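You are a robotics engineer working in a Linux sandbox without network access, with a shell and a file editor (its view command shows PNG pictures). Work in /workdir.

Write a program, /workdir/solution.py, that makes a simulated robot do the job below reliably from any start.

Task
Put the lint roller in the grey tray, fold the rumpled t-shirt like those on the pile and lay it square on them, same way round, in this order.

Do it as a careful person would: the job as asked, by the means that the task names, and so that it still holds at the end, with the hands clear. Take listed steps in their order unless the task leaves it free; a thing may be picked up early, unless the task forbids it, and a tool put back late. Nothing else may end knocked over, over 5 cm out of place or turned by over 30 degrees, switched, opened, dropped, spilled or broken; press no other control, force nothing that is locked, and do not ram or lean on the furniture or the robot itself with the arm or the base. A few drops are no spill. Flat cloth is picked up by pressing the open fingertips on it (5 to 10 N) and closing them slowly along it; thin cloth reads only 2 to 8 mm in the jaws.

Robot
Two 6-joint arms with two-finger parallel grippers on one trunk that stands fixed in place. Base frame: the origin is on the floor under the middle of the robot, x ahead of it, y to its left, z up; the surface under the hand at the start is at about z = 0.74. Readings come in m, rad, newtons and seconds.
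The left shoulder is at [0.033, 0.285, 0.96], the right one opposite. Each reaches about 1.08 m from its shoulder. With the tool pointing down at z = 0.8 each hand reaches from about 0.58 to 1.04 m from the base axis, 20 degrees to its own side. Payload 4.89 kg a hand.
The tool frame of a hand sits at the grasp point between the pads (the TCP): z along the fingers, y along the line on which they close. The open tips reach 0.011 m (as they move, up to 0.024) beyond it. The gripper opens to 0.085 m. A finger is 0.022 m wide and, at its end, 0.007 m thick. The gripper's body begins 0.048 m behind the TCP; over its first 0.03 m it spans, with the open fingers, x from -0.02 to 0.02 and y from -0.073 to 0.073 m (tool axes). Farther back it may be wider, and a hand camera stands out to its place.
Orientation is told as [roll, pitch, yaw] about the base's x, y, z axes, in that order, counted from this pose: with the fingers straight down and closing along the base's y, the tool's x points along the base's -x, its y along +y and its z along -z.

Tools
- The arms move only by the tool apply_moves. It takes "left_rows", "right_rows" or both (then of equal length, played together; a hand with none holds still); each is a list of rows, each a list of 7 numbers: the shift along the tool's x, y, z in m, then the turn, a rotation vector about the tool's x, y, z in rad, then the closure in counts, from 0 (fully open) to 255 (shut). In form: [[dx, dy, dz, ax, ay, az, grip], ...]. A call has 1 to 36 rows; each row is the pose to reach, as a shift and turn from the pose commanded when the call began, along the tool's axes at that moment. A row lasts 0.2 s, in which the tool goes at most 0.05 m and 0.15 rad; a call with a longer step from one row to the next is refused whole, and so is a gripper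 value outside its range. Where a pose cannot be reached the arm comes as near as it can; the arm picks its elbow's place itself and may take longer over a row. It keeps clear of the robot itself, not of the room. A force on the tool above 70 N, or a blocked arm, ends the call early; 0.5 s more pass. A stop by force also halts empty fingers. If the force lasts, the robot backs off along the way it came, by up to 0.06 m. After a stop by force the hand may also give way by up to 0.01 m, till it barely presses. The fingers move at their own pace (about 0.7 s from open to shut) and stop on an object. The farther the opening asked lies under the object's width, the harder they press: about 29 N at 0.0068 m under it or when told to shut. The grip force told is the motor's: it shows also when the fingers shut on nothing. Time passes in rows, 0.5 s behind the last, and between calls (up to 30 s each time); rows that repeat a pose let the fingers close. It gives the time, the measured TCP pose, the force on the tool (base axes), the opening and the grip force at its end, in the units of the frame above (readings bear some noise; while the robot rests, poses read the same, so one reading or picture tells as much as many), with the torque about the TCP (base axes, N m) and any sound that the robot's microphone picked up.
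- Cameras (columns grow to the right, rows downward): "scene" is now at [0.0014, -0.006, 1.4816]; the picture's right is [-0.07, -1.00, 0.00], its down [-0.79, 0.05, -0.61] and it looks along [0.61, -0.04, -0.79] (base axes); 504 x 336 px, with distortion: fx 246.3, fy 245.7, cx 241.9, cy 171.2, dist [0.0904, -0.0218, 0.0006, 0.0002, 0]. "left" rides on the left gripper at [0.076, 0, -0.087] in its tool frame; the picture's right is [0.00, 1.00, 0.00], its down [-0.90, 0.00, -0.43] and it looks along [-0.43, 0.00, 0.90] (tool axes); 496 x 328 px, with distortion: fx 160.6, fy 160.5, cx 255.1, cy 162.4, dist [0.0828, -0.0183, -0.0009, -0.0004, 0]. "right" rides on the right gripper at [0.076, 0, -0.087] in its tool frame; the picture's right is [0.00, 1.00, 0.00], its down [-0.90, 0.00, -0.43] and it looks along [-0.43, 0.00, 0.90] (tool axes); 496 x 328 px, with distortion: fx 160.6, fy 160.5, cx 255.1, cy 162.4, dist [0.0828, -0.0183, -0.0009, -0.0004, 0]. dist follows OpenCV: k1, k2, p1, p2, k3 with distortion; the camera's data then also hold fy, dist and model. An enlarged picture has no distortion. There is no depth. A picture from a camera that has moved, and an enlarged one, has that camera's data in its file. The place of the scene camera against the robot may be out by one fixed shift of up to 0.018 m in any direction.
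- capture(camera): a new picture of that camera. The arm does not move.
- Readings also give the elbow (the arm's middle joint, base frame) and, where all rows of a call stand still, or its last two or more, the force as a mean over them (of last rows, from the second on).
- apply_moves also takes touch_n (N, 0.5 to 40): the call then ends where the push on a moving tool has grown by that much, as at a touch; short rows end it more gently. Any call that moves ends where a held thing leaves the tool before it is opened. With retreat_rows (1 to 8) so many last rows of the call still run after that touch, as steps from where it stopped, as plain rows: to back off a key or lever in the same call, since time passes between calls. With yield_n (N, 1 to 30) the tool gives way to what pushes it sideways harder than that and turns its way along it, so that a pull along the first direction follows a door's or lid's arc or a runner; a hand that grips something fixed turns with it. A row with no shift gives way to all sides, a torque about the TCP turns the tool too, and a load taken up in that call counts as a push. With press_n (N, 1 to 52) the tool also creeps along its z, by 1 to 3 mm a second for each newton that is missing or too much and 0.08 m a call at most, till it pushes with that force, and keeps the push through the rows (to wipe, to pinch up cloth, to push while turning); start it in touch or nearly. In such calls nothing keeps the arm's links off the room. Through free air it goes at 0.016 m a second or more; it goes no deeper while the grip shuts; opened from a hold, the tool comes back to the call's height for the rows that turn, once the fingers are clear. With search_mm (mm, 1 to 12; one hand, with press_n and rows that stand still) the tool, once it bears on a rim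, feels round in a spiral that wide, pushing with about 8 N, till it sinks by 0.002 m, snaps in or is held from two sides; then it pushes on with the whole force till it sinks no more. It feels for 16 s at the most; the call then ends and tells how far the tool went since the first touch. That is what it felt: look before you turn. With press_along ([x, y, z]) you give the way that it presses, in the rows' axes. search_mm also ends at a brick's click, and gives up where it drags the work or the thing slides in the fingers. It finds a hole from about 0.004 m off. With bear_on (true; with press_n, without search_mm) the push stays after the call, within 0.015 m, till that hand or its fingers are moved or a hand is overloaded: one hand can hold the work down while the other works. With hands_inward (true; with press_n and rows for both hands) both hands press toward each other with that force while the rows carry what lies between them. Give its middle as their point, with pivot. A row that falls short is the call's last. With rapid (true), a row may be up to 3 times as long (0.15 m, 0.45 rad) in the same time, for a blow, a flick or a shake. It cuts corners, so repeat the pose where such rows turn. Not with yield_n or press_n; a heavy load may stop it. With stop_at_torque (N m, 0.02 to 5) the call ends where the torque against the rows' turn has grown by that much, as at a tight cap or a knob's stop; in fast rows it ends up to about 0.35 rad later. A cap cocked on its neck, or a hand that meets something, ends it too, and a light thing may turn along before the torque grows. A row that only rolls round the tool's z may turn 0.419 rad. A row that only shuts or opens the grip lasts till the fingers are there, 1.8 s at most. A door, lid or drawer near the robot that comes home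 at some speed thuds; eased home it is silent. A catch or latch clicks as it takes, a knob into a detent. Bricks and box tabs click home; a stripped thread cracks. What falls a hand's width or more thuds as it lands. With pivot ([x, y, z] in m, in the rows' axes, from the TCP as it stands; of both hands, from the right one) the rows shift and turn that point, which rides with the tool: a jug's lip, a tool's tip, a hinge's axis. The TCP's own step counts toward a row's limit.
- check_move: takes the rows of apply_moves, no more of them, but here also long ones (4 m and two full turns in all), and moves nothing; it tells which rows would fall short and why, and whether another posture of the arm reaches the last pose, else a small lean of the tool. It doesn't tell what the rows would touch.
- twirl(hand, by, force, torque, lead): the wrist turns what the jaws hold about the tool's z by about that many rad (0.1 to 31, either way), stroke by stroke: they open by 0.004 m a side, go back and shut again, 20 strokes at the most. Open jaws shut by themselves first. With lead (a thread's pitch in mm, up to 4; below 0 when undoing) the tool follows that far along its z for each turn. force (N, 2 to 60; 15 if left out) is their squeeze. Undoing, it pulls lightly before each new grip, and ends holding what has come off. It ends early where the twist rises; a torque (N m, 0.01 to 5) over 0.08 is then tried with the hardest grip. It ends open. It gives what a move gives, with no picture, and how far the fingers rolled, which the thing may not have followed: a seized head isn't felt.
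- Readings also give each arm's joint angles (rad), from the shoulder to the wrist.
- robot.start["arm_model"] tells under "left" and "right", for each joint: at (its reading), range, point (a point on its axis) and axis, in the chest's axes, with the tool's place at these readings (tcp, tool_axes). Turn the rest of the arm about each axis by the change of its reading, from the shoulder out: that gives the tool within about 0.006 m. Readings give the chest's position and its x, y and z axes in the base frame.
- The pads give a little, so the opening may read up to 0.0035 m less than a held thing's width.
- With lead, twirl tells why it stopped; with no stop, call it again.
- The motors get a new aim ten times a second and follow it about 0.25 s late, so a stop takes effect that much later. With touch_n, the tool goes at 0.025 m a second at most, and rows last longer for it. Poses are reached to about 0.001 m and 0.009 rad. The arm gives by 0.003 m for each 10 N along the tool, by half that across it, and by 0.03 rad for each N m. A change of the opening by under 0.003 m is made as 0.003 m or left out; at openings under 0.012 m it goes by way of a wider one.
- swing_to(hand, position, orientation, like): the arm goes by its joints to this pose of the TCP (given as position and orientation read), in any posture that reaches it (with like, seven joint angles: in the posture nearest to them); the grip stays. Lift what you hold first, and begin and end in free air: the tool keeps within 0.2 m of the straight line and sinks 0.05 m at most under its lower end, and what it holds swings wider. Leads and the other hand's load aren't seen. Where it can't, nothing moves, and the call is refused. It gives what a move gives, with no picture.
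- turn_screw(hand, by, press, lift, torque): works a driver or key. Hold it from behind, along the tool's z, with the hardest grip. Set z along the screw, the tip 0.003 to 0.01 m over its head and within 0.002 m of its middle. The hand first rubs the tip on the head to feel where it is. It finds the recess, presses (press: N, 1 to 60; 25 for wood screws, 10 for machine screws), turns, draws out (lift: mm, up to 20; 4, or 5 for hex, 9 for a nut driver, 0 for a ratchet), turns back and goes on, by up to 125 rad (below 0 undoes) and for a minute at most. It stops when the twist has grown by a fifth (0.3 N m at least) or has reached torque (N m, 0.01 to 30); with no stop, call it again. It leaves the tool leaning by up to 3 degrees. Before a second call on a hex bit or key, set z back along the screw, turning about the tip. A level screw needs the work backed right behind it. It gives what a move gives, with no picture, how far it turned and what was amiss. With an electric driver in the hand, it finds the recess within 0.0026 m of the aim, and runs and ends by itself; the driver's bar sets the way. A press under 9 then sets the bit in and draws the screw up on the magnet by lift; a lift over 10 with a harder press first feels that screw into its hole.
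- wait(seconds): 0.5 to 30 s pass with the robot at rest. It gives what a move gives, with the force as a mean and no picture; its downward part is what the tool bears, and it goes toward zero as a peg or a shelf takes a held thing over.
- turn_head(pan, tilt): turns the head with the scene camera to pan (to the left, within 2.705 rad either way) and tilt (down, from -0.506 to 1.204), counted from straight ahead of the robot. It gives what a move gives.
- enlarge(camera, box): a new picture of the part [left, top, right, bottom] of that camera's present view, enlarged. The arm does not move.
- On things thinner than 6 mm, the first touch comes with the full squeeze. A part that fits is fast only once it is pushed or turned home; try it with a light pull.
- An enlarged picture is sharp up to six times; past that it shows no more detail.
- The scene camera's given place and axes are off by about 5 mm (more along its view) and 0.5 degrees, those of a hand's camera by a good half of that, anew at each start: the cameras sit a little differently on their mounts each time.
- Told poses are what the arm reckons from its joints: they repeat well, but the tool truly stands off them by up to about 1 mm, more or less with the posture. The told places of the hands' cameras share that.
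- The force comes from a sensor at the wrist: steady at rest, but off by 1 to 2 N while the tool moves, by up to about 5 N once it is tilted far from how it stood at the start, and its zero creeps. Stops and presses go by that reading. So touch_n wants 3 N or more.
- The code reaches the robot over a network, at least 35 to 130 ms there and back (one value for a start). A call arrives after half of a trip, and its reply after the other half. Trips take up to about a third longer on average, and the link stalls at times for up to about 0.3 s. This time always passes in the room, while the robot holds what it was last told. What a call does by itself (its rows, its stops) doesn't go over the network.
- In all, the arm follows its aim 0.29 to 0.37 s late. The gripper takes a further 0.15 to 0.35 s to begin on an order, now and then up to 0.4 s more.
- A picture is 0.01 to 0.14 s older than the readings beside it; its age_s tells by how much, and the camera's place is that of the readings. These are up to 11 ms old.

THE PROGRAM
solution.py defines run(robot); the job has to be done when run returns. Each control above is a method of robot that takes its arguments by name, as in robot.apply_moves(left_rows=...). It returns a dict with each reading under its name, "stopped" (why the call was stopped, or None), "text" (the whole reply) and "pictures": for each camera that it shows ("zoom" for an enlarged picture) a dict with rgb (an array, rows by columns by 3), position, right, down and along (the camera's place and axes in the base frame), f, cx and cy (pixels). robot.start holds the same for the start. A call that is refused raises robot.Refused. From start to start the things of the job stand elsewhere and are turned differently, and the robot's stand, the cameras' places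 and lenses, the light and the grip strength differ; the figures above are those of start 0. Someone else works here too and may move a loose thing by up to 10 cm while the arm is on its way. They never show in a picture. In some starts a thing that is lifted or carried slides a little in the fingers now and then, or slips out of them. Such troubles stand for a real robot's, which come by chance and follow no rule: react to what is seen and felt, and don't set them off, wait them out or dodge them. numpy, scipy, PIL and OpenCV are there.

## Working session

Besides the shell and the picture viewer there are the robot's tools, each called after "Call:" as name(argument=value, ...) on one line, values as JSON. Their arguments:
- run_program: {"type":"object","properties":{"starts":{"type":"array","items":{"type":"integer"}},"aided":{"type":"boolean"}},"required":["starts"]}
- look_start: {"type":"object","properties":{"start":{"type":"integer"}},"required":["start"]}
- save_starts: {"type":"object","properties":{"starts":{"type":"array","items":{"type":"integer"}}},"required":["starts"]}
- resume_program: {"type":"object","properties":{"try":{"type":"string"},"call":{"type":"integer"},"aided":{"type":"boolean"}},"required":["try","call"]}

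Start 0 reads:
clock: 0.0
left_position: [0.6187, 0.1742, 1.1068]
left_orientation: [0.0, 0.0, 0.002]
left_force: [0.0, 0.0, 0.0]
left_ft_torque: [0.0, 0.0, 0.0]
left_opening: 0.0852
left_finger_force: 0.1
left_joint angles: [0.194, 0.248, 0.0, 1.381, 1.628, 1.571, 0.194]
left_elbow: [0.1611, 0.3928, 1.372]
right_position: [0.4868, -0.3481, 1.0347]
right_orientation: [0.0, 0.0, 0.002]
right_force: [0.0, 0.0, 0.0]
right_ft_torque: [0.0, 0.0, 0.0]
right_opening: 0.0852
right_finger_force: 0.0
right_joint angles: [-0.148, -0.159, 0.0, 1.995, 1.836, 1.571, -0.15]
right_elbow: [-0.0052, -0.4031, 1.3801]
chest position: [0.0001, 0.0, 0.9601]
chest axes: [[1.0, 0.0004, 0.0], [-0.0004, 1.0, 0.0], [0.0, 0.0, 1.0]]
head pan, tilt: [-0.068, 0.918]
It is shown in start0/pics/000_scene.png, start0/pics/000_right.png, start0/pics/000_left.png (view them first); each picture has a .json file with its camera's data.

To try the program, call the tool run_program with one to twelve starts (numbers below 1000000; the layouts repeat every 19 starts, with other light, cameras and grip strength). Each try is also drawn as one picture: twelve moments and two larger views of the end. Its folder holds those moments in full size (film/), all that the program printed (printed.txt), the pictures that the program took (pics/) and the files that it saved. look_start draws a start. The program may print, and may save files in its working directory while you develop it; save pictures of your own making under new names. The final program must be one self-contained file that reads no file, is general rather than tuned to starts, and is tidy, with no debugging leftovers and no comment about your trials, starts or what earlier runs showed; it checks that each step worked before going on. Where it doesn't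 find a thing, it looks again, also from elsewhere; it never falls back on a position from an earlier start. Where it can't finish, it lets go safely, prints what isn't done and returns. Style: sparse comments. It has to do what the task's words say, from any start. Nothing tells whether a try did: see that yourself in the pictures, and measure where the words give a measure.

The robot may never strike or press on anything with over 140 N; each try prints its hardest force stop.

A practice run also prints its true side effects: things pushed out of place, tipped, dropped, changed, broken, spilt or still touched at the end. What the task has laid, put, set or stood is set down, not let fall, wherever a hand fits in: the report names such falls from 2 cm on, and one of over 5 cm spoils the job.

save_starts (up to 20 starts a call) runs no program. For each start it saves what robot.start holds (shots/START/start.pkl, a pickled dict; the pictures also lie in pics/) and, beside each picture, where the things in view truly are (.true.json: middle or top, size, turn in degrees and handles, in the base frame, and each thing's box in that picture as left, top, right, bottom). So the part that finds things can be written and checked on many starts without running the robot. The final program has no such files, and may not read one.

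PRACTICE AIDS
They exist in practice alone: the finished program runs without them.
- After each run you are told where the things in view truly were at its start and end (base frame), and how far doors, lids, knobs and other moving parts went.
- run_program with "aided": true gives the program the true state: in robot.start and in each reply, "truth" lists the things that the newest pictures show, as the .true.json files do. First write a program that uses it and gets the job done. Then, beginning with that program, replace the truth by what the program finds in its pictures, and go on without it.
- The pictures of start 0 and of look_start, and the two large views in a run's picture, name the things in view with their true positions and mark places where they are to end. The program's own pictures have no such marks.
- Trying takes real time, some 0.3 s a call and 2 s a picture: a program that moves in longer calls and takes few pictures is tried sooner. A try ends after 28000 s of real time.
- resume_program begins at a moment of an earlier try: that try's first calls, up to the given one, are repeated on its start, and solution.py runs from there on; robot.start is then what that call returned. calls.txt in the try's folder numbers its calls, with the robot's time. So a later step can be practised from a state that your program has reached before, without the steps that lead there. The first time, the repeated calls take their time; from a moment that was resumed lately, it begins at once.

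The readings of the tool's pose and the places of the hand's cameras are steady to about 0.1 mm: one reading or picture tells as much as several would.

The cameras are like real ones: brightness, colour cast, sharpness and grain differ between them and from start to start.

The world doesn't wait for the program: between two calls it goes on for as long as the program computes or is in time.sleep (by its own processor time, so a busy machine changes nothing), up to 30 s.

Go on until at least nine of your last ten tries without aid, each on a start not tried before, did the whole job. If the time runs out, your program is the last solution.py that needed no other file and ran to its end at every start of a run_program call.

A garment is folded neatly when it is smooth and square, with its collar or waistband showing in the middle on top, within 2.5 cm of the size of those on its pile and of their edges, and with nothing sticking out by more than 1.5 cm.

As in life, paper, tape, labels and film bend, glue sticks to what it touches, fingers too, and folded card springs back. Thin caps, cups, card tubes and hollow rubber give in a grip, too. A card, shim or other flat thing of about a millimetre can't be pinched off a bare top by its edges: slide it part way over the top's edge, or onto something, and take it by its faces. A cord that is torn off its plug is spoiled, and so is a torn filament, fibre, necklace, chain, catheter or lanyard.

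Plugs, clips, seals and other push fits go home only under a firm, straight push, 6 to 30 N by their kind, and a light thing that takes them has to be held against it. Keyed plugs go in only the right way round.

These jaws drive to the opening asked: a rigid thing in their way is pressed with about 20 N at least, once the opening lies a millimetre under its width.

```bash
cd /workdir; ls -laR . | head -50; cat start0/pics/*.json; nproc; free -g; python3 -V; pip list 2>/dev/null
```

```text
.:
total 16
drwxr-xr-x  4 agent agent 4096 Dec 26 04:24 .
drwxr-xr-x 22 root  root  4096 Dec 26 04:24 ..
drwxr-xr-x  2 agent agent 4096 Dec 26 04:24 pics
drwxr-xr-x  3 agent agent 4096 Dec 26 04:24 start0

./pics:
total 8
drwxr-xr-x 2 agent agent 4096 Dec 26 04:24 .
drwxr-xr-x 4 agent agent 4096 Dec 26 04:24 ..

./start0:
total 12
drwxr-xr-x 3 agent agent 4096 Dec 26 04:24 .
drwxr-xr-x 4 agent agent 4096 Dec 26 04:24 ..
drwxr-xr-x 2 agent agent 4096 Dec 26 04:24 pics

./start0/pics:
total 708
drwxr-xr-x 2 agent agent   4096 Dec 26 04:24 .
drwxr-xr-x 3 agent agent   4096 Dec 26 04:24 ..
-rw-r--r-- 1 agent agent    274 Jan  1  1970 000_left.json
-rw-r--r-- 1 agent agent 252420 Jan  1  1970 000_left.png
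-rw-r--r-- 1 agent agent    274 Jan  1  1970 000_right.json
-rw-r--r-- 1 agent agent 216286 Jan  1  1970 000_right.png
-rw-r--r-- 1 agent agent    277 Jan  1  1970 000_scene.json
-rw-r--r-- 1 agent agent 230055 Jan  1  1970 000_scene.png
{"position": [0.5425, 0.174, 1.1936], "right": [0.0011, 1.0, 0.0006], "down": [0.9033, -0.0013, 0.4289], "along": [0.4289, 0.0001, -0.9033], "f": 160.6, "cx": 255.1, "cy": 162.4, "fy": 160.5, "dist": [0.0828, -0.0183, -0.0009, -0.0004, 0], "model": "radial", "age_s": 0.032}{"position": [0.4112, -0.3492, 1.1213], "right": [0.0011, 1.0, 0.0], "down": [0.9034, -0.0009, 0.4288], "along": [0.4288, -0.0004, -0.9034], "f": 160.6, "cx": 255.1, "cy": 162.4, "fy": 160.5, "dist": [0.0828, -0.0183, -0.0009, -0.0004, 0], "model": "radial", "age_s": 0.028}{"position": [0.0014, -0.006, 1.4816], "right": [-0.0683, -0.9977, 0.0], "down": [-0.7927, 0.0543, -0.6071], "along": [0.6057, -0.0415, -0.7946], "f": 246.3, "cx": 241.9, "cy": 171.2, "fy": 245.7, "dist": [0.0904, -0.0218, 0.0006, 0.0002, 0], "model": "radial", "age_s": 0.026}2
               total        used        free      shared  buff/cache   available
Mem:               3           0           3           0           0           3
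Swap:              0           0           0
Python 3.13.15
```

View /workdir/start0/pics/000_scene.png

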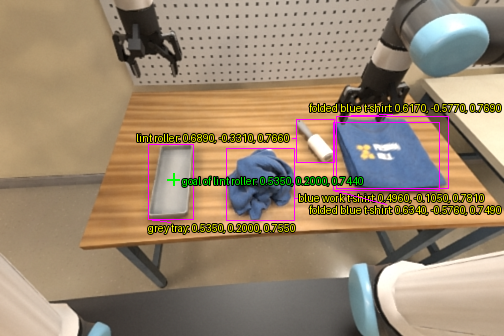

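View /workdir/start0/pics/000_left.png

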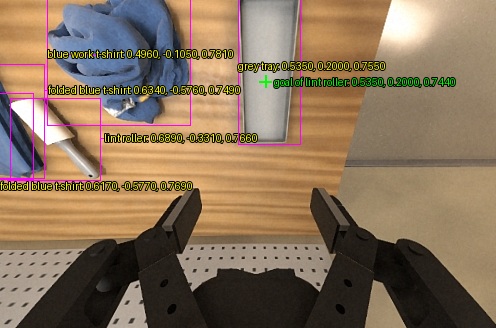

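View /workdir/start0/pics/000_right.png

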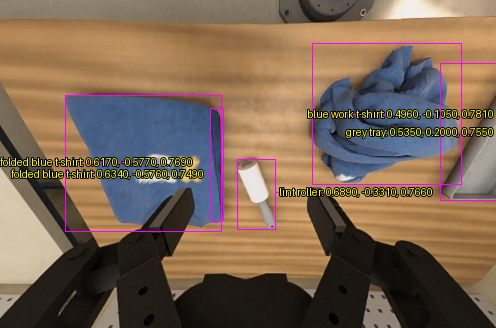

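Call:
save_starts(starts=[0,1,2,3,4,5,6,7,8,9,10,11,12,13,14,15,16,17,18])

```text
shots/0: start.pkl, pics/000_scene.true.json, pics/000_right.true.json, pics/000_left.true.json
shots/1: start.pkl, pics/000_scene.true.json, pics/000_right.true.json, pics/000_left.true.json
shots/2: start.pkl, pics/000_scene.true.json, pics/000_right.true.json, pics/000_left.true.json
shots/3: start.pkl, pics/000_scene.true.json, pics/000_right.true.json, pics/000_left.true.json
shots/4: start.pkl, pics/000_scene.true.json, pics/000_right.true.json, pics/000_left.true.json
shots/5: start.pkl, pics/000_scene.true.json, pics/000_right.true.json, pics/000_left.true.json
shots/6: start.pkl, pics/000_scene.true.json, pics/000_right.true.json, pics/000_left.true.json
shots/7: start.pkl, pics/000_scene.true.json, pics/000_right.true.json, pics/000_left.true.json
shots/8: start.pkl, pics/000_scene.true.json, pics/000_right.true.json, pics/000_left.true.json
shots/9: start.pkl, pics/000_scene.true.json, pics/000_right.true.json, pics/000_left.true.json
shots/10: start.pkl, pics/000_scene.true.json, pics/000_right.true.json, pics/000_left.true.json
shots/11: start.pkl, pics/000_scene.true.json, pics/000_right.true.json, pics/000_left.true.json
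shots/12: start.pkl, pics/000_scene.true.json, pics/000_right.true.json, pics/000_left.true.json
shots/13: start.pkl, pics/000_scene.true.json, pics/000_right.true.json, pics/000_left.true.json
shots/14: start.pkl, pics/000_scene.true.json, pics/000_right.true.json, pics/000_left.true.json
shots/15: start.pkl, pics/000_scene.true.json, pics/000_right.true.json, pics/000_left.true.json
shots/16: start.pkl, pics/000_scene.true.json, pics/000_right.true.json, pics/000_left.true.json
shots/17: start.pkl, pics/000_scene.true.json, pics/000_right.true.json, pics/000_left.true.json
shots/18: start.pkl, pics/000_scene.true.json, pics/000_right.true.json, pics/000_left.true.json
```

```bash
cd /workdir; ls -R shots/0; cat shots/0/pics/000_scene.true.json; echo; python3 -c "
import pickle,numpy as np
s=pickle.load(open('shots/0/start.pkl','rb'))
for k,v in s.items():
    if k=='pictures':
        for c,p in v.items(): print(c,{a:(b if a!='rgb' else b.shape) for a,b in p.items()})
    else: print(k,':',v)
"
python3 -c "
import numpy,scipy,cv2,PIL; print(numpy.__version__,scipy.__version__,cv2.__version__,PIL.__version__)"; ls $(python3 -c "import site;print(site.getsitepackages()[0])"); which gcc g++ cc clang; lscpu | head -20
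```

```text
shots/0:
pics
start.pkl

shots/0/pics:
000_left.json
000_left.png
000_left.true.json
000_right.json
000_right.png
000_right.true.json
000_scene.json
000_scene.png
000_scene.true.json
{"time_s": 0.0, "things": [{"name": "lint roller", "centre": [0.689, -0.331, 0.766], "size": [0.217, 0.051, 0.051], "yaw": -161.0, "tilt": 0, "foot_top_z": [0.74, 0.791], "handles": [[0.742, -0.313, 0.766]], "box": [296, 119, 334, 162]}, {"name": "grey tray", "top": [0.535, 0.2, 0.744], "size": [0.28, 0.1], "yaw": 0.0}, {"name": "blue work t-shirt", "centre": [0.496, -0.105, 0.781], "corners": [[0.356, -0.063, 0.752], [0.475, -0.217, 0.771], [0.637, -0.106, 0.742], [0.514, 0.014, 0.751]], "top_z": 0.881, "own_corners": [[0.36, -0.061, 0.742], [0.496, -0.086, 0.741], [0.41, -0.182, 0.743], [0.426, -0.026, 0.741]], "lies_open": 0.13, "neck": [0.636, -0.114, 0.749], "box": [226, 148, 294, 220]}, {"name": "grey tray", "centre": [0.535, 0.2, 0.755], "size": [0.3, 0.12, 0.03], "yaw": 0.0, "tilt": 0, "foot_top_z": [0.74, 0.77], "box": [148, 144, 193, 219]}, {"name": "folded blue t-shirt", "centre": [0.617, -0.577, 0.769], "size": [0.286, 0.372, 0.02], "yaw": -92.0, "tilt": 0, "foot_top_z": [0.76, 0.779], "box": [336, 116, 448, 188]}, {"name": "folded blue t-shirt", "centre": [0.634, -0.576, 0.749], "size": [0.286, 0.372, 0.02], "yaw": -95.0, "tilt": 0, "foot_top_z": [0.736, 0.762], "box": [333, 122, 439, 190]}]}
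stopped : None
text : clock: 0.0
left_position: [0.6187, 0.1742, 1.1068]
left_orientation: [0.0, 0.0, 0.002]
left_force: [0.0, 0.0, 0.0]
left_ft_torque: [0.0, 0.0, 0.0]
left_opening: 0.0852
left_finger_force: 0.1
left_joint angles: [0.194, 0.248, 0.0, 1.381, 1.628, 1.571, 0.194]
left_elbow: [0.1611, 0.3928, 1.372]
right_position: [0.4868, -0.3481, 1.0347]
right_orientation: [0.0, 0.0, 0.002]
right_force: [0.0, 0.0, 0.0]
right_ft_torque: [0.0, 0.0, 0.0]
right_opening: 0.0852
right_finger_force: 0.0
right_joint angles: [-0.148, -0.159, 0.0, 1.995, 1.836, 1.571, -0.15]
right_elbow: [-0.0052, -0.4031, 1.3801]
chest position: [0.0001, 0.0, 0.9601]
chest axes: [[1.0, 0.0004, 0.0], [-0.0004, 1.0, 0.0], [0.0, 0.0, 1.0]]
head pan, tilt: [-0.068, 0.918]
clock : 0.0
left_position : [0.6187, 0.1742, 1.1068]
left_orientation : [0.0, 0.0, 0.002]
left_force : [0.0, 0.0, 0.0]
left_ft_torque : [0.0, 0.0, 0.0]
left_opening : 0.0852
left_finger_force : 0.1
left_joint angles : [0.194, 0.248, 0.0, 1.381, 1.628, 1.571, 0.194]
left_elbow : [0.1611, 0.3928, 1.372]
right_position : [0.4868, -0.3481, 1.0347]
right_orientation : [0.0, 0.0, 0.002]
right_force : [0.0, 0.0, 0.0]
right_ft_torque : [0.0, 0.0, 0.0]
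right_opening : 0.0852
right_finger_force : 0.0
right_joint angles : [-0.148, -0.159, 0.0, 1.995, 1.836, 1.571, -0.15]
right_elbow : [-0.0052, -0.4031, 1.3801]
chest position : [0.0001, 0.0, 0.9601]
chest axes : [[1.0, 0.0004, 0.0], [-0.0004, 1.0, 0.0], [0.0, 0.0, 1.0]]
head pan, tilt : [-0.068, 0.918]
scene {'position': array([ 1.4000e-03, -6.0000e-03,  1.4816e+00]), 'right': array([-0.0683, -0.9977,  0.    ]), 'down': array([-0.7927,  0.0543, -0.6071]), 'along': array([ 0.6057, -0.0415, -0.7946]), 'f': 246.3, 'cx': 241.9, 'cy': 171.2, 'fy': 245.7, 'dist': array([ 0.0904, -0.0218,  0.0006,  0.0002,  0.    ]), 'model': 'radial', 'age_s': 0.026, 'rgb': (336, 504, 3)}
right {'position': array([ 0.4112, -0.3492,  1.1213]), 'right': array([0.0011, 1.    , 0.    ]), 'down': array([ 9.034e-01, -9.000e-04,  4.288e-01]), 'along': array([ 4.288e-01, -4.000e-04, -9.034e-01]), 'f': 160.6, 'cx': 255.1, 'cy': 162.4, 'fy': 160.5, 'dist': array([ 0.0828, -0.0183, -0.0009, -0.0004,  0.    ]), 'model': 'radial', 'age_s': 0.028, 'rgb': (328, 496, 3)}
left {'position': array([0.5425, 0.174 , 1.1936]), 'right': array([1.1e-03, 1.0e+00, 6.0e-04]), 'down': array([ 0.9033, -0.0013,  0.4289]), 'along': array([ 4.289e-01,  1.000e-04, -9.033e-01]), 'f': 160.6, 'cx': 255.1, 'cy': 162.4, 'fy': 160.5, 'dist': array([ 0.0828, -0.0183, -0.0009, -0.0004,  0.    ]), 'model': 'radial', 'age_s': 0.032, 'rgb': (328, 496, 3)}
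arm_model : {'left': {'at': [0.19356, 0.24836, 0.0, 1.38108, 1.62909, 1.57097, 0.19426], 'range': [[-2.96706, 2.96706], [-1.65806, 1.95477], [0.0, 0.0], [0.03491, 2.86234], [-1.15192, 4.76475], [-2.96706, 2.96706], [-3.05433, 3.05433]], 'point': [[0.06, 0.42, 0.0], [0.0335, 0.2846, 0.0], [0.0335, 0.2846, 0.0], [0.1612, 0.393, 0.412], [0.5452, 0.3177, 0.389], [0.5207, 0.1931, 0.389], [0.6188, 0.1739, 0.289]], 'axis': [[0.0, 0.0, -1.0], [0.1924, 0.9813, 0.0], [0.0, 0.0, 0.0], [0.1924, 0.9813, 0.0], [-0.1924, -0.9813, 0.0], [0.9813, -0.1924, -0.0003], [0.0003, -0.0003, 1.0]], 'slides': [False, False, False, False, False, False, False], 'tcp': [0.6188, 0.1739, 0.1469], 'tool_axes': [[-1.0, -0.0007, 0.0003], [-0.0007, 1.0, 0.0003], [-0.0003, 0.0003, -1.0]]}, 'right': {'at': [-0.14835, -0.15813, 0.0, 1.99491, 1.83661, 1.57132, -0.1494], 'range': [[-2.96706, 2.96706], [-1.65806, 1.95477], [0.0, 0.0], [0.03491, 2.86234], [-1.15192, 4.76475], [-2.96706, 2.96706], [-3.05433, 3.05433]], 'point': [[0.06, -0.42, 0.0], [0.0804, -0.2835, 0.0], [0.0804, -0.2835, 0.0], [-0.0052, -0.4032, 0.4197], [0.3689, -0.4591, 0.3167], [0.3877, -0.3335, 0.3167], [0.4866, -0.3483, 0.2167]], 'axis': [[0.0, 0.0, 1.0], [0.1478, 0.989, 0.0], [0.0, 0.0, 0.0], [0.1478, 0.989, 0.0], [-0.1478, -0.989, 0.0], [-0.989, 0.1478, 0.0001], [-0.0002, -0.0004, -1.0]], 'slides': [False, False, False, False, False, False, False], 'tcp': [0.4865, -0.3484, 0.0746], 'tool_axes': [[-1.0, -0.001, 0.0002], [-0.001, 1.0, -0.0004], [-0.0002, -0.0004, -1.0]]}}
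2.3.5 1.16.1 4.12.0 12.3.0
OpenGL
PIL
__pycache__
absl
absl_py-2.2.2.dist-info
etils
etils-1.12.0.dist-info
fsspec
fsspec-2024.12.0.dist-info
glfw
glfw-2.10.0.dist-info
importlib_resources
importlib_resources-6.4.4.dist-info
mujoco
mujoco-3.10.0.dist-info
mujoco.libs
numpy
numpy-2.3.5.dist-info
numpy.libs
pillow-12.3.0.dist-info
pillow.libs
pyopengl-3.1.10.dist-info
scipy
scipy-1.16.1.dist-info
scipy.libs
typing_extensions-4.15.0.dist-info
typing_extensions.py
zipp
zipp-3.21.0.dist-infowhich: no gcc in (/usr/local/sbin:/usr/local/bin:/usr/sbin:/usr/bin:/sbin:/bin)
which: no g++ in (/usr/local/sbin:/usr/local/bin:/usr/sbin:/usr/bin:/sbin:/bin)
which: no cc in (/usr/local/sbin:/usr/local/bin:/usr/sbin:/usr/bin:/sbin:/bin)
which: no clang in (/usr/local/sbin:/usr/local/bin:/usr/sbin:/usr/bin:/sbin:/bin)
bash: lscpu: command not found
```

```bash
cd /workdir; mkdir -p v; python3 -c "
import pickle,numpy as np,cv2
ims=[]
for i in range(19):
    s=pickle.load(open(f'shots/{i}/start.pkl','rb'))
    im=np.array(s['pictures']['scene']['rgb'])[:,:,::-1].copy()
    cv2.putText(im,str(i),(5,25),0,0.8,(0,255,255),2)
    ims.append(im)
ims.append(ims[0]*0)
cv2.imwrite('v/a.png',np.vstack([np.hstack(ims[i*3:i*3+3]) for i in range(3)]))
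ims+= [ims[0]*0]
cv2.imwrite('v/b.png',np.vstack([np.hstack(ims[i*3:i*3+3]) for i in range(3,7)]))
"
```

```text
(no output)
```

View /workdir/v/a.png

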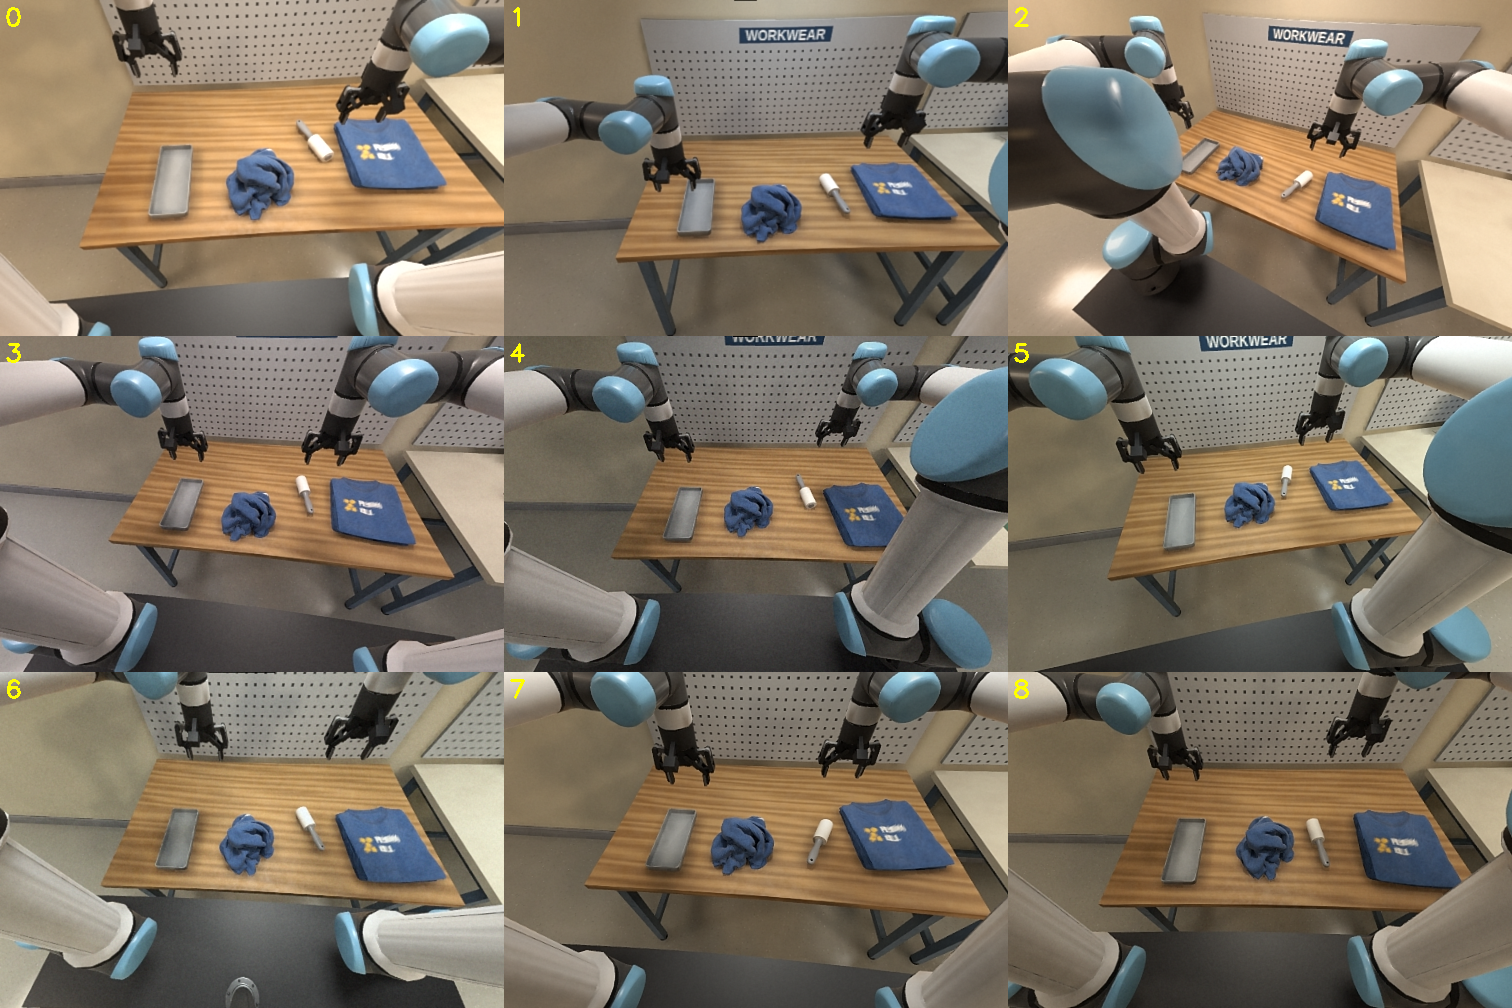

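View /workdir/v/b.png

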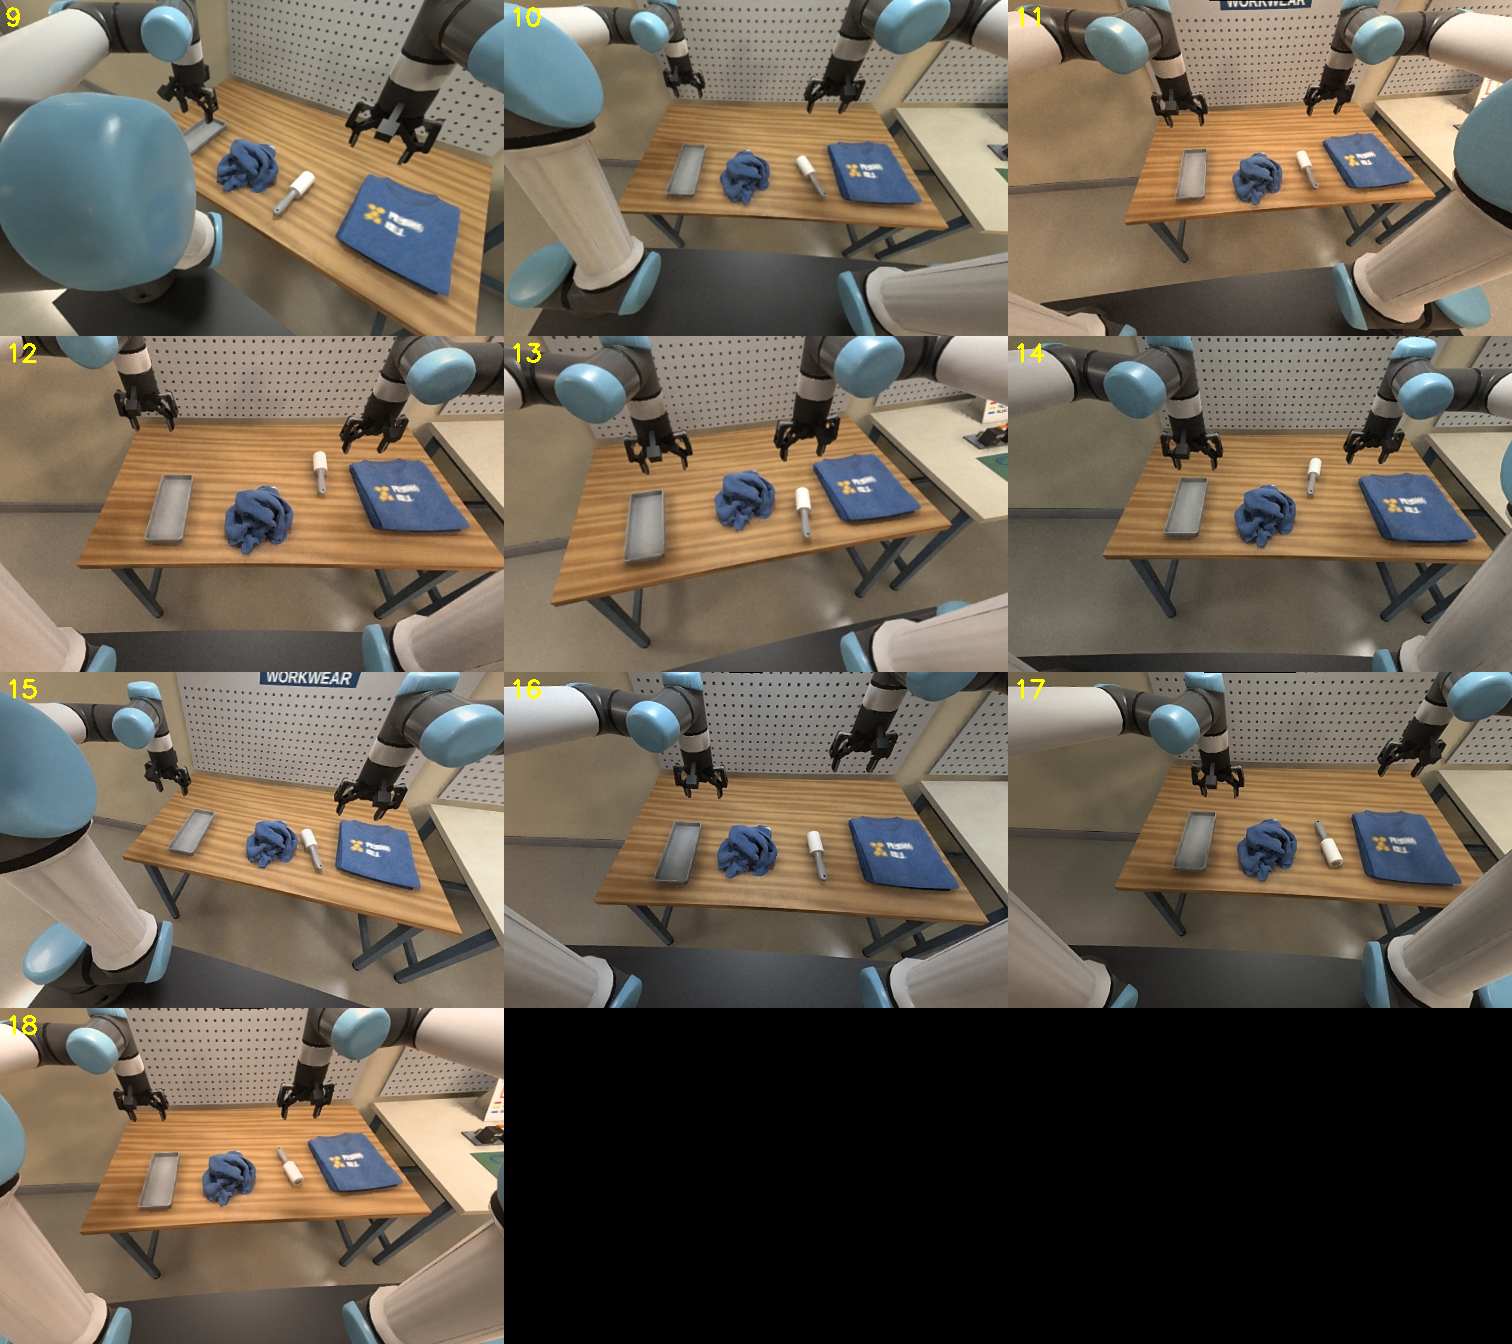

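```bash
cd /workdir; python3 -c "
import json,pickle,numpy as np
for i in range(19):
    t=json.load(open(f'shots/{i}/pics/000_scene.true.json'))['things']
    s=pickle.load(open(f'shots/{i}/start.pkl','rb'))
    print('---',i, s['left_position'],s['right_position'],s['left_orientation'],s['right_orientation'],s['head pan, tilt'],s['pictures']['scene']['position'],s['pictures']['scene']['f'],s['pictures']['left']['f'],s['pictures']['left']['rgb'].shape,s['chest position'])
    for x in t:
        if x['name']=='blue work t-shirt':
            c=np.array(x['centre'])
            print(' shirt',x['centre'],'own',np.round(np.array(x['own_corners'])-c,3)[:,:2].tolist(),'neck',np.round(np.array(x['neck'])-c,3),x['top_z'],x['lies_open'])
        elif 'centre' in x: print(' ',x['name'],x['centre'],x['size'],x['yaw'])
"
```

```text
--- 0 [0.6187, 0.1742, 1.1068] [0.4868, -0.3481, 1.0347] [0.0, 0.0, 0.002] [0.0, 0.0, 0.002] [-0.068, 0.918] [ 1.4000e-03 -6.0000e-03  1.4816e+00] 246.3 160.6 (328, 496, 3) [0.0001, 0.0, 0.9601]
  lint roller [0.689, -0.331, 0.766] [0.217, 0.051, 0.051] -161.0
 shirt [0.496, -0.105, 0.781] own [[-0.136, 0.044], [0.0, 0.019], [-0.086, -0.077], [-0.07, 0.079]] neck [ 0.14  -0.009 -0.032] 0.881 0.13
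  grey tray [0.535, 0.2, 0.755] [0.3, 0.12, 0.03] 0.0
  folded blue t-shirt [0.617, -0.577, 0.769] [0.286, 0.372, 0.02] -92.0
  folded blue t-shirt [0.634, -0.576, 0.749] [0.286, 0.372, 0.02] -95.0
--- 1 [0.5841, 0.1635, 1.0227] [0.6368, -0.4262, 1.1162] [0.0, 0.0, 0.0] [0.0, -0.002, 0.0] [-0.052, 0.648] [ 0.0179 -0.0055  1.5077] 256.6 160.6 (328, 496, 3) [-0.0001, 0.0001, 0.96]
  lint roller [0.811, -0.42, 0.766] [0.217, 0.051, 0.051] 7.0
 shirt [0.728, -0.142, 0.781] own [[-0.127, 0.066], [0.003, 0.018], [-0.098, -0.061], [-0.055, 0.09]] neck [ 0.137 -0.032 -0.032] 0.881 0.13
  grey tray [0.785, 0.15, 0.755] [0.3, 0.12, 0.03] 0.0
--- 2 [0.4481, 0.565, 1.1073] [0.56, 0.0262, 1.0828] [0.0, -0.002, 0.002] [0.0, -0.001, 0.0] [0.454, 0.798] [1.0000e-04 4.2000e-02 1.4927e+00] 184.3 160.6 (328, 496, 3) [0.0, 0.0, 0.96]
  lint roller [0.65, 0.101, 0.766] [0.217, 0.051, 0.051] -21.0
 shirt [0.643, 0.406, 0.781] own [[-0.11, 0.09], [0.007, 0.017], [-0.108, -0.04], [-0.035, 0.098]] neck [ 0.127 -0.06  -0.032] 0.881 0.13
  folded blue t-shirt [0.672, -0.168, 0.769] [0.286, 0.372, 0.02] -88.0
  folded blue t-shirt [0.689, -0.162, 0.749] [0.286, 0.372, 0.02] -91.0
  grey tray [0.635, 0.7, 0.755] [0.3, 0.12, 0.03] 0.0
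--- 3 [0.5423, 0.2541, 1.0528] [0.5296, -0.1843, 1.0824] [0.0, 0.002, 0.0] [-0.002, 0.0, 0.0] [0.115, 0.892] [0.0028 0.0103 1.4839] 197.5 160.6 (328, 496, 3) [-0.0001, 0.0001, 0.9598]
  lint roller [0.685, -0.221, 0.766] [0.217, 0.051, 0.051] 8.0
 shirt [0.539, 0.032, 0.781] own [[-0.124, 0.072], [0.004, 0.018], [-0.1, -0.057], [-0.051, 0.092]] neck [ 0.135 -0.038 -0.032] 0.881 0.13
  grey tray [0.585, 0.35, 0.755] [0.3, 0.12, 0.03] 0.0
  folded blue t-shirt [0.652, -0.481, 0.769] [0.286, 0.372, 0.02] -95.0
--- 4 [0.5424, 0.2586, 1.0582] [0.6861, -0.3316, 1.0302] [0.0, 0.0, 0.002] [0.0, 0.0, 0.002] [0.023, 0.906] [0.0025 0.002  1.4826] 188.8 160.6 (328, 496, 3) [0.0001, -0.0001, 0.96]
  lint roller [0.682, -0.288, 0.766] [0.217, 0.051, 0.051] -171.0
 shirt [0.546, -0.004, 0.781] own [[-0.136, 0.046], [0.0, 0.019], [-0.087, -0.076], [-0.069, 0.08]] neck [ 0.14  -0.01  -0.032] 0.881 0.13
  grey tray [0.535, 0.3, 0.755] [0.3, 0.12, 0.03] 0.0
  folded blue t-shirt [0.551, -0.543, 0.769] [0.286, 0.372, 0.02] -84.0
  folded blue t-shirt [0.566, -0.531, 0.749] [0.286, 0.372, 0.02] -86.0
--- 5 [0.5349, 0.1687, 1.1124] [0.6068, -0.3359, 1.1062] [0.0, -0.002, 0.002] [0.0, 0.002, 0.0] [-0.169, 0.843] [ 0.0055 -0.0157  1.4884] 203.3 160.6 (328, 496, 3) [0.0001, 0.0, 0.96]
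  lint roller [0.789, -0.33, 0.766] [0.217, 0.051, 0.051] -22.0
 shirt [0.665, -0.124, 0.781] own [[-0.105, 0.096], [0.008, 0.017], [-0.11, -0.034], [-0.03, 0.101]] neck [ 0.124 -0.066 -0.032] 0.881 0.13
  grey tray [0.635, 0.2, 0.755] [0.3, 0.12, 0.03] 0.0
--- 6 [0.5406, 0.1491, 1.0739] [0.4979, -0.2575, 1.1165] [0.0, 0.0, 0.0] [0.0, 0.0, 0.0] [0.058, 1.021] [-0.0065  0.0046  1.473 ] 191.6 160.6 (328, 496, 3) [0.0002, -0.0, 0.96]
  lint roller [0.5, -0.269, 0.766] [0.217, 0.051, 0.051] 17.0
 shirt [0.417, 0.005, 0.781] own [[-0.142, -0.013], [-0.007, 0.017], [-0.048, -0.104], [-0.095, 0.046]] neck [ 0.132  0.048 -0.032] 0.881 0.13
  grey tray [0.435, 0.3, 0.755] [0.3, 0.12, 0.03] 0.0
--- 7 [0.5196, 0.2118, 1.0826] [0.6174, -0.2127, 1.0561] [0.0, -0.002, 0.0] [0.0, -0.002, -0.001] [0.089, 0.883] [0.0037 0.008  1.4847] 238.7 160.6 (328, 496, 3) [-0.0001, 0.0, 0.96]
  lint roller [0.594, -0.213, 0.766] [0.217, 0.051, 0.051] -22.0
 shirt [0.568, 0.07, 0.781] own [[-0.127, 0.066], [0.003, 0.018], [-0.098, -0.061], [-0.055, 0.09]] neck [ 0.137 -0.032 -0.032] 0.881 0.13
  grey tray [0.585, 0.35, 0.755] [0.3, 0.12, 0.03] 0.0
  folded blue t-shirt [0.679, -0.485, 0.769] [0.286, 0.372, 0.02] -80.0
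  folded blue t-shirt [0.693, -0.469, 0.749] [0.286, 0.372, 0.02] -83.0
--- 8 [0.5722, 0.2173, 1.0313] [0.5951, -0.2855, 1.1019] [0.002, -0.002, 0.0] [0.0, 0.0, 0.0] [0.007, 0.946] [-4.0000e-04  7.0000e-04  1.4792e+00] 217.4 160.6 (328, 496, 3) [-0.0, -0.0001, 0.96]
  lint roller [0.515, -0.277, 0.766] [0.217, 0.051, 0.051] 6.0
 shirt [0.498, -0.065, 0.781] own [[-0.142, -0.009], [-0.007, 0.017], [-0.052, -0.103], [-0.094, 0.048]] neck [ 0.134  0.044 -0.032] 0.881 0.13
  grey tray [0.485, 0.25, 0.755] [0.3, 0.12, 0.03] 0.0
--- 9 [0.3973, 0.5106, 1.078] [0.4703, 0.0624, 1.1223] [0.0, -0.002, 0.0] [0.0, 0.0, 0.0] [0.63, 0.82] [-0.0097  0.0556  1.4905] 249.6 160.6 (328, 496, 3) [-0.0001, 0.0001, 0.9601]
  lint roller [0.542, 0.239, 0.766] [0.217, 0.051, 0.051] -5.0
 shirt [0.565, 0.439, 0.781] own [[-0.14, 0.029], [-0.002, 0.019], [-0.077, -0.086], [-0.077, 0.071]] neck [ 0.14   0.006 -0.032] 0.881 0.13
  folded blue t-shirt [0.645, -0.085, 0.769] [0.286, 0.372, 0.02] -88.0
  folded blue t-shirt [0.662, -0.079, 0.749] [0.286, 0.372, 0.02] -91.0
  grey tray [0.585, 0.75, 0.755] [0.3, 0.12, 0.03] 0.0
--- 10 [0.6968, 0.2631, 1.0358] [0.5143, -0.2227, 1.1109] [0.0, 0.0, 0.0] [0.0, 0.0, 0.0] [0.056, 0.937] [0.     0.0047 1.4799] 185.3 160.6 (328, 496, 3) [0.0001, 0.0, 0.96]
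  lint roller [0.508, -0.277, 0.766] [0.217, 0.051, 0.051] 20.0
 shirt [0.503, 0.024, 0.781] own [[-0.143, 0.0], [-0.006, 0.018], [-0.058, -0.1], [-0.09, 0.054]] neck [ 0.136  0.035 -0.032] 0.881 0.13
  grey tray [0.535, 0.3, 0.755] [0.3, 0.12, 0.03] 0.0
--- 11 [0.543, 0.1389, 1.104] [0.5846, -0.3205, 1.0874] [0.0, 0.0, 0.002] [0.002, 0.0, 0.0] [-0.091, 0.871] [ 0.0047 -0.0083  1.4859] 194.4 160.6 (328, 496, 3) [-0.0, 0.0001, 0.9598]
  lint roller [0.591, -0.345, 0.766] [0.217, 0.051, 0.051] 2.0
 shirt [0.575, -0.102, 0.781] own [[-0.138, 0.037], [-0.001, 0.018], [-0.083, -0.081], [-0.073, 0.075]] neck [ 0.14  -0.003 -0.032] 0.881 0.13
  grey tray [0.635, 0.2, 0.755] [0.3, 0.12, 0.03] 0.0
--- 12 [0.6249, 0.2411, 1.0544] [0.5731, -0.3359, 1.0192] [0.0, 0.0, 0.0] [0.0, 0.0, 0.0] [0.0, 0.888] [ 0.0037 -0.      1.4841] 249.4 160.6 (328, 496, 3) [0.0, 0.0001, 0.96]
  lint roller [0.744, -0.318, 0.766] [0.217, 0.051, 0.051] -8.0
 shirt [0.529, -0.064, 0.781] own [[-0.13, 0.06], [0.003, 0.019], [-0.095, -0.066], [-0.059, 0.087]] neck [ 0.138 -0.025 -0.032] 0.881 0.13
  grey tray [0.585, 0.25, 0.755] [0.3, 0.12, 0.03] 0.0
  folded blue t-shirt [0.656, -0.59, 0.769] [0.286, 0.372, 0.02] -88.0
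  folded blue t-shirt [0.673, -0.584, 0.749] [0.286, 0.372, 0.02] -91.0
--- 13 [0.5561, 0.0678, 1.053] [0.4912, -0.2698, 1.0886] [0.004, 0.0, 0.0] [0.0, 0.0, 0.0] [-0.211, 0.848] [ 0.0045 -0.0195  1.4878] 256.1 160.6 (328, 496, 3) [0.0, 0.0, 0.96]
  lint roller [0.552, -0.358, 0.766] [0.217, 0.051, 0.051] -16.0
 shirt [0.674, -0.165, 0.781] own [[-0.127, 0.065], [0.003, 0.018], [-0.097, -0.062], [-0.056, 0.089]] neck [ 0.137 -0.03  -0.032] 0.881 0.13
  grey tray [0.635, 0.2, 0.755] [0.3, 0.12, 0.03] 0.0
--- 14 [0.5407, 0.1475, 1.0666] [0.6341, -0.3421, 1.0159] [0.0, -0.002, 0.0] [0.0, 0.0, 0.0] [0.012, 0.827] [7.9000e-03 1.2000e-03 1.4898e+00] 248.8 160.6 (328, 496, 3) [-0.0002, 0.0, 0.96]
  lint roller [0.844, -0.266, 0.766] [0.217, 0.051, 0.051] -15.0
 shirt [0.636, -0.054, 0.781] own [[-0.14, 0.031], [-0.002, 0.019], [-0.078, -0.085], [-0.077, 0.072]] neck [ 0.14   0.005 -0.032] 0.881 0.13
  grey tray [0.685, 0.25, 0.755] [0.3, 0.12, 0.03] 0.0
  folded blue t-shirt [0.699, -0.605, 0.769] [0.286, 0.372, 0.02] -88.0
  folded blue t-shirt [0.716, -0.599, 0.749] [0.286, 0.372, 0.02] -90.0
--- 15 [0.5786, 0.4299, 1.0536] [0.5352, -0.1672, 1.1043] [0.0, 0.0, 0.0] [0.0, 0.0, 0.0] [0.251, 0.815] [0.0058 0.0236 1.491 ] 211.1 160.6 (328, 496, 3) [-0.0, -0.0001, 0.9601]
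  lint roller [0.696, -0.122, 0.766] [0.217, 0.051, 0.051] 18.0
 shirt [0.692, 0.06, 0.781] own [[-0.139, 0.032], [-0.001, 0.019], [-0.08, -0.084], [-0.076, 0.073]] neck [ 0.14   0.003 -0.032] 0.881 0.13
  grey tray [0.685, 0.45, 0.755] [0.3, 0.12, 0.03] 0.0
--- 16 [0.5368, 0.1617, 1.046] [0.5779, -0.2617, 1.1202] [0.0, 0.0, 0.0] [0.0, 0.0, 0.0] [0.049, 0.892] [0.0034 0.0045 1.4839] 217.9 160.6 (328, 496, 3) [-0.0, 0.0, 0.96]
  lint roller [0.529, -0.252, 0.766] [0.217, 0.051, 0.051] 2.0
 shirt [0.542, 0.02, 0.781] own [[-0.114, 0.085], [0.007, 0.017], [-0.106, -0.045], [-0.039, 0.097]] neck [ 0.13  -0.055 -0.032] 0.881 0.13
  grey tray [0.535, 0.3, 0.755] [0.3, 0.12, 0.03] 0.0
--- 17 [0.5475, 0.1198, 1.0281] [0.6299, -0.411, 1.0559] [0.0, 0.0, 0.0] [0.0, 0.0, -0.002] [0.045, 0.908] [0.0023 0.004  1.4825] 225.2 160.6 (328, 496, 3) [-0.0, 0.0001, 0.9599]
  lint roller [0.594, -0.272, 0.766] [0.217, 0.051, 0.051] -169.0
 shirt [0.55, -0.038, 0.781] own [[-0.14, 0.029], [-0.002, 0.018], [-0.077, -0.086], [-0.078, 0.071]] neck [ 0.14   0.007 -0.032] 0.881 0.13
  grey tray [0.585, 0.25, 0.755] [0.3, 0.12, 0.03] 0.0
  folded blue t-shirt [0.606, -0.546, 0.769] [0.286, 0.372, 0.02] -91.0
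  folded blue t-shirt [0.623, -0.544, 0.749] [0.286, 0.372, 0.02] -94.0
--- 18 [0.6523, 0.2651, 1.0457] [0.5599, -0.2124, 1.1018] [0.0, 0.0, 0.002] [0.0, 0.0, 0.0] [-0.063, 0.867] [ 0.005  -0.0057  1.486 ] 219.7 160.6 (328, 496, 3) [0.0001, -0.0001, 0.9601]
  lint roller [0.679, -0.255, 0.766] [0.217, 0.051, 0.051] -167.0
 shirt [0.626, 0.009, 0.781] own [[-0.136, 0.044], [0.0, 0.019], [-0.087, -0.077], [-0.07, 0.079]] neck [ 0.14  -0.009 -0.032] 0.881 0.13
  grey tray [0.635, 0.3, 0.755] [0.3, 0.12, 0.03] 0.0
```

```bash
mkdir -p /workdir/dev && cd /workdir && cat > dev/base0.py <<'EOF'
import time, pickle, os
import numpy as np
import cv2
from scipy.spatial.transform import Rotation as Rot, Slerp

R0 = np.diag([-1.0, 1.0, -1.0])
def ori(roll=0, pitch=0, yaw=0):
    return Rot.from_euler('xyz', [roll, pitch, yaw]).as_matrix() @ R0
def frame(z, x):
    z = np.array(z, float); z /= np.linalg.norm(z)
    x = np.array(x, float); x = x - z * (x @ z); x /= np.linalg.norm(x)
    return np.column_stack([x, np.cross(z, x), z])

class Bot:
    def __init__(s, robot):
        s.r = robot; s.last = robot.start; s.log = []
        s.p = {h: np.array(s.last[h + '_position']) for h in ('left', 'right')}
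        s.R = {h: ori(*s.last[h + '_orientation']) for h in ('left', 'right')}
        s.g = {h: (255 if s.last[h + '_opening'] < 0.04 else 0) for h in ('left', 'right')}
        s.t0 = time.time(); s.n = 0
    def rec(s, name, o):
        s.n += 1
        s.last = o if 'left_position' in o else s.last
        s.log.append((name, o))
        print(s.n, name, 'real %.1f' % (time.time() - s.t0), 'clock', o.get('clock'), o.get('stopped'), list(o.get('pictures', {})), flush=True)
        if 'left_position' in o and name not in ('cap', 'zoom'):
            for h in ('left', 'right'):
                print('    ', h, o[h + '_position'], o[h + '_orientation'], 'F', o[h + '_force'], 'open', o[h + '_opening'], 'err', np.round(np.array(o[h + '_position']) - s.p[h], 3))
        return o
    def save(s, name='log.pkl'):
        pickle.dump(s.log, open(name, 'wb'))
    def cap(s, c): return s.rec('cap', s.r.capture(camera=c))
    def zoom(s, c, box): return s.rec('zoom', s.r.enlarge(camera=c, box=[int(v) for v in box]))
    def head(s, pan, tilt): return s.rec('head', s.r.turn_head(pan=pan, tilt=tilt))
    def play(s, paths, **kw):
        n = max(len(v) for v in paths.values())
        for v in paths.values(): v += [v[-1]] * (n - len(v))
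        for i in range(0, n, 36):
            args = {}
            for h, v in paths.items():
                args[h + '_rows'] = [[*map(float, s.R[h].T @ (p - s.p[h])), *map(float, Rot.from_matrix(s.R[h].T @ R).as_rotvec()), float(g)] for p, R, g in v[i:i + 36]]
            o = s.r.apply_moves(**args, **kw)
            for h, v in paths.items():
                s.p[h], s.R[h], s.g[h] = v[i:i + 36][-1]
            s.rec('move', o)
            if o['stopped'] or 'press_n' in kw:
                print(o['text'][-600:])
                for h in paths:
                    s.p[h] = np.array(o[h + '_position']); s.R[h] = ori(*o[h + '_orientation'])
                if o['stopped']: break
        return o
    def go(s, *legs, step=0.048, turn=0.14, **kw):
        """each leg: dict hand -> (p, R, g), None keeps"""
        hands = sorted({h for l in legs for h in l if h in s.p})
        cur = {h: (s.p[h], s.R[h], s.g[h]) for h in hands}
        paths = {h: [] for h in hands}
        for l in legs:
            tg = {}
            for h in hands:
                t = list(l.get(h, ())) + [None] * 3
                tg[h] = (cur[h][0] if t[0] is None else np.array(t[0], float), cur[h][1] if t[1] is None else t[1], cur[h][2] if t[2] is None else t[2])
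            rv = {h: Rot.from_matrix(cur[h][1].T @ tg[h][1]).as_rotvec() for h in hands}
            n = max([l.get('n', 1)] + [int(np.ceil(max(np.linalg.norm(tg[h][0] - cur[h][0]) / l.get('step', step), np.linalg.norm(rv[h]) / turn))) for h in hands])
            for k in range(1, n + 1):
                for h in hands:
                    u = k / n
                    paths[h].append((cur[h][0] + u * (tg[h][0] - cur[h][0]), cur[h][1] @ Rot.from_rotvec(u * rv[h]).as_matrix(), cur[h][2] + u * (tg[h][2] - cur[h][2])))
            cur = tg
        return s.play(paths, **kw)
def project(pic, P):
    d = np.atleast_2d(P) - pic['position']
    x, y, z = d @ pic['right'], d @ pic['down'], d @ pic['along']
    x, y = x / z, y / z
    if pic.get('dist') is not None:
        k1, k2, p1, p2, k3 = pic['dist']; r2 = x * x + y * y
        k = 1 + r2 * (k1 + r2 * (k2 + r2 * k3))
        x, y = x * k + 2 * p1 * x * y + p2 * (r2 + 2 * x * x), y * k + p1 * (r2 + 2 * y * y) + 2 * p2 * x * y
    return np.column_stack([pic['cx'] + pic['f'] * x, pic['cy'] + pic.get('fy', pic['f']) * y])
EOF
cat > dev/e1.py <<'EOF'
def run(robot):
    b = Bot(robot)
    print(os.getcwd(), os.listdir('.'), os.path.exists('/workdir/dev'), os.cpu_count())
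    print(robot.start.get('truth'))
    b.zoom('scene', [210, 140, 315, 225])
    b.zoom('scene', [320, 105, 460, 200])
    b.go({'left': ([0.58, -0.10, 1.0], ori(0, -0.44, 0)), 'right': ([0.62, -0.57, 1.0], ori(0, 0.44, 0))})
    print(b.last['text'])
    b.cap('left'); b.cap('right')
    b.go({'left': ([0.72, -0.10, 0.90], ori(0, 0.7, 0)), 'right': ([0.42, -0.57, 0.80], ori(0, -0.3, 0))})
    b.cap('left'); b.cap('right')
    b.zoom('left', [155, 60, 355, 200])
    b.head(-0.1, 0.8)
    b.save()
EOF
cat dev/base0.py dev/e1.py > solution.py
```

```text
(no output)
```

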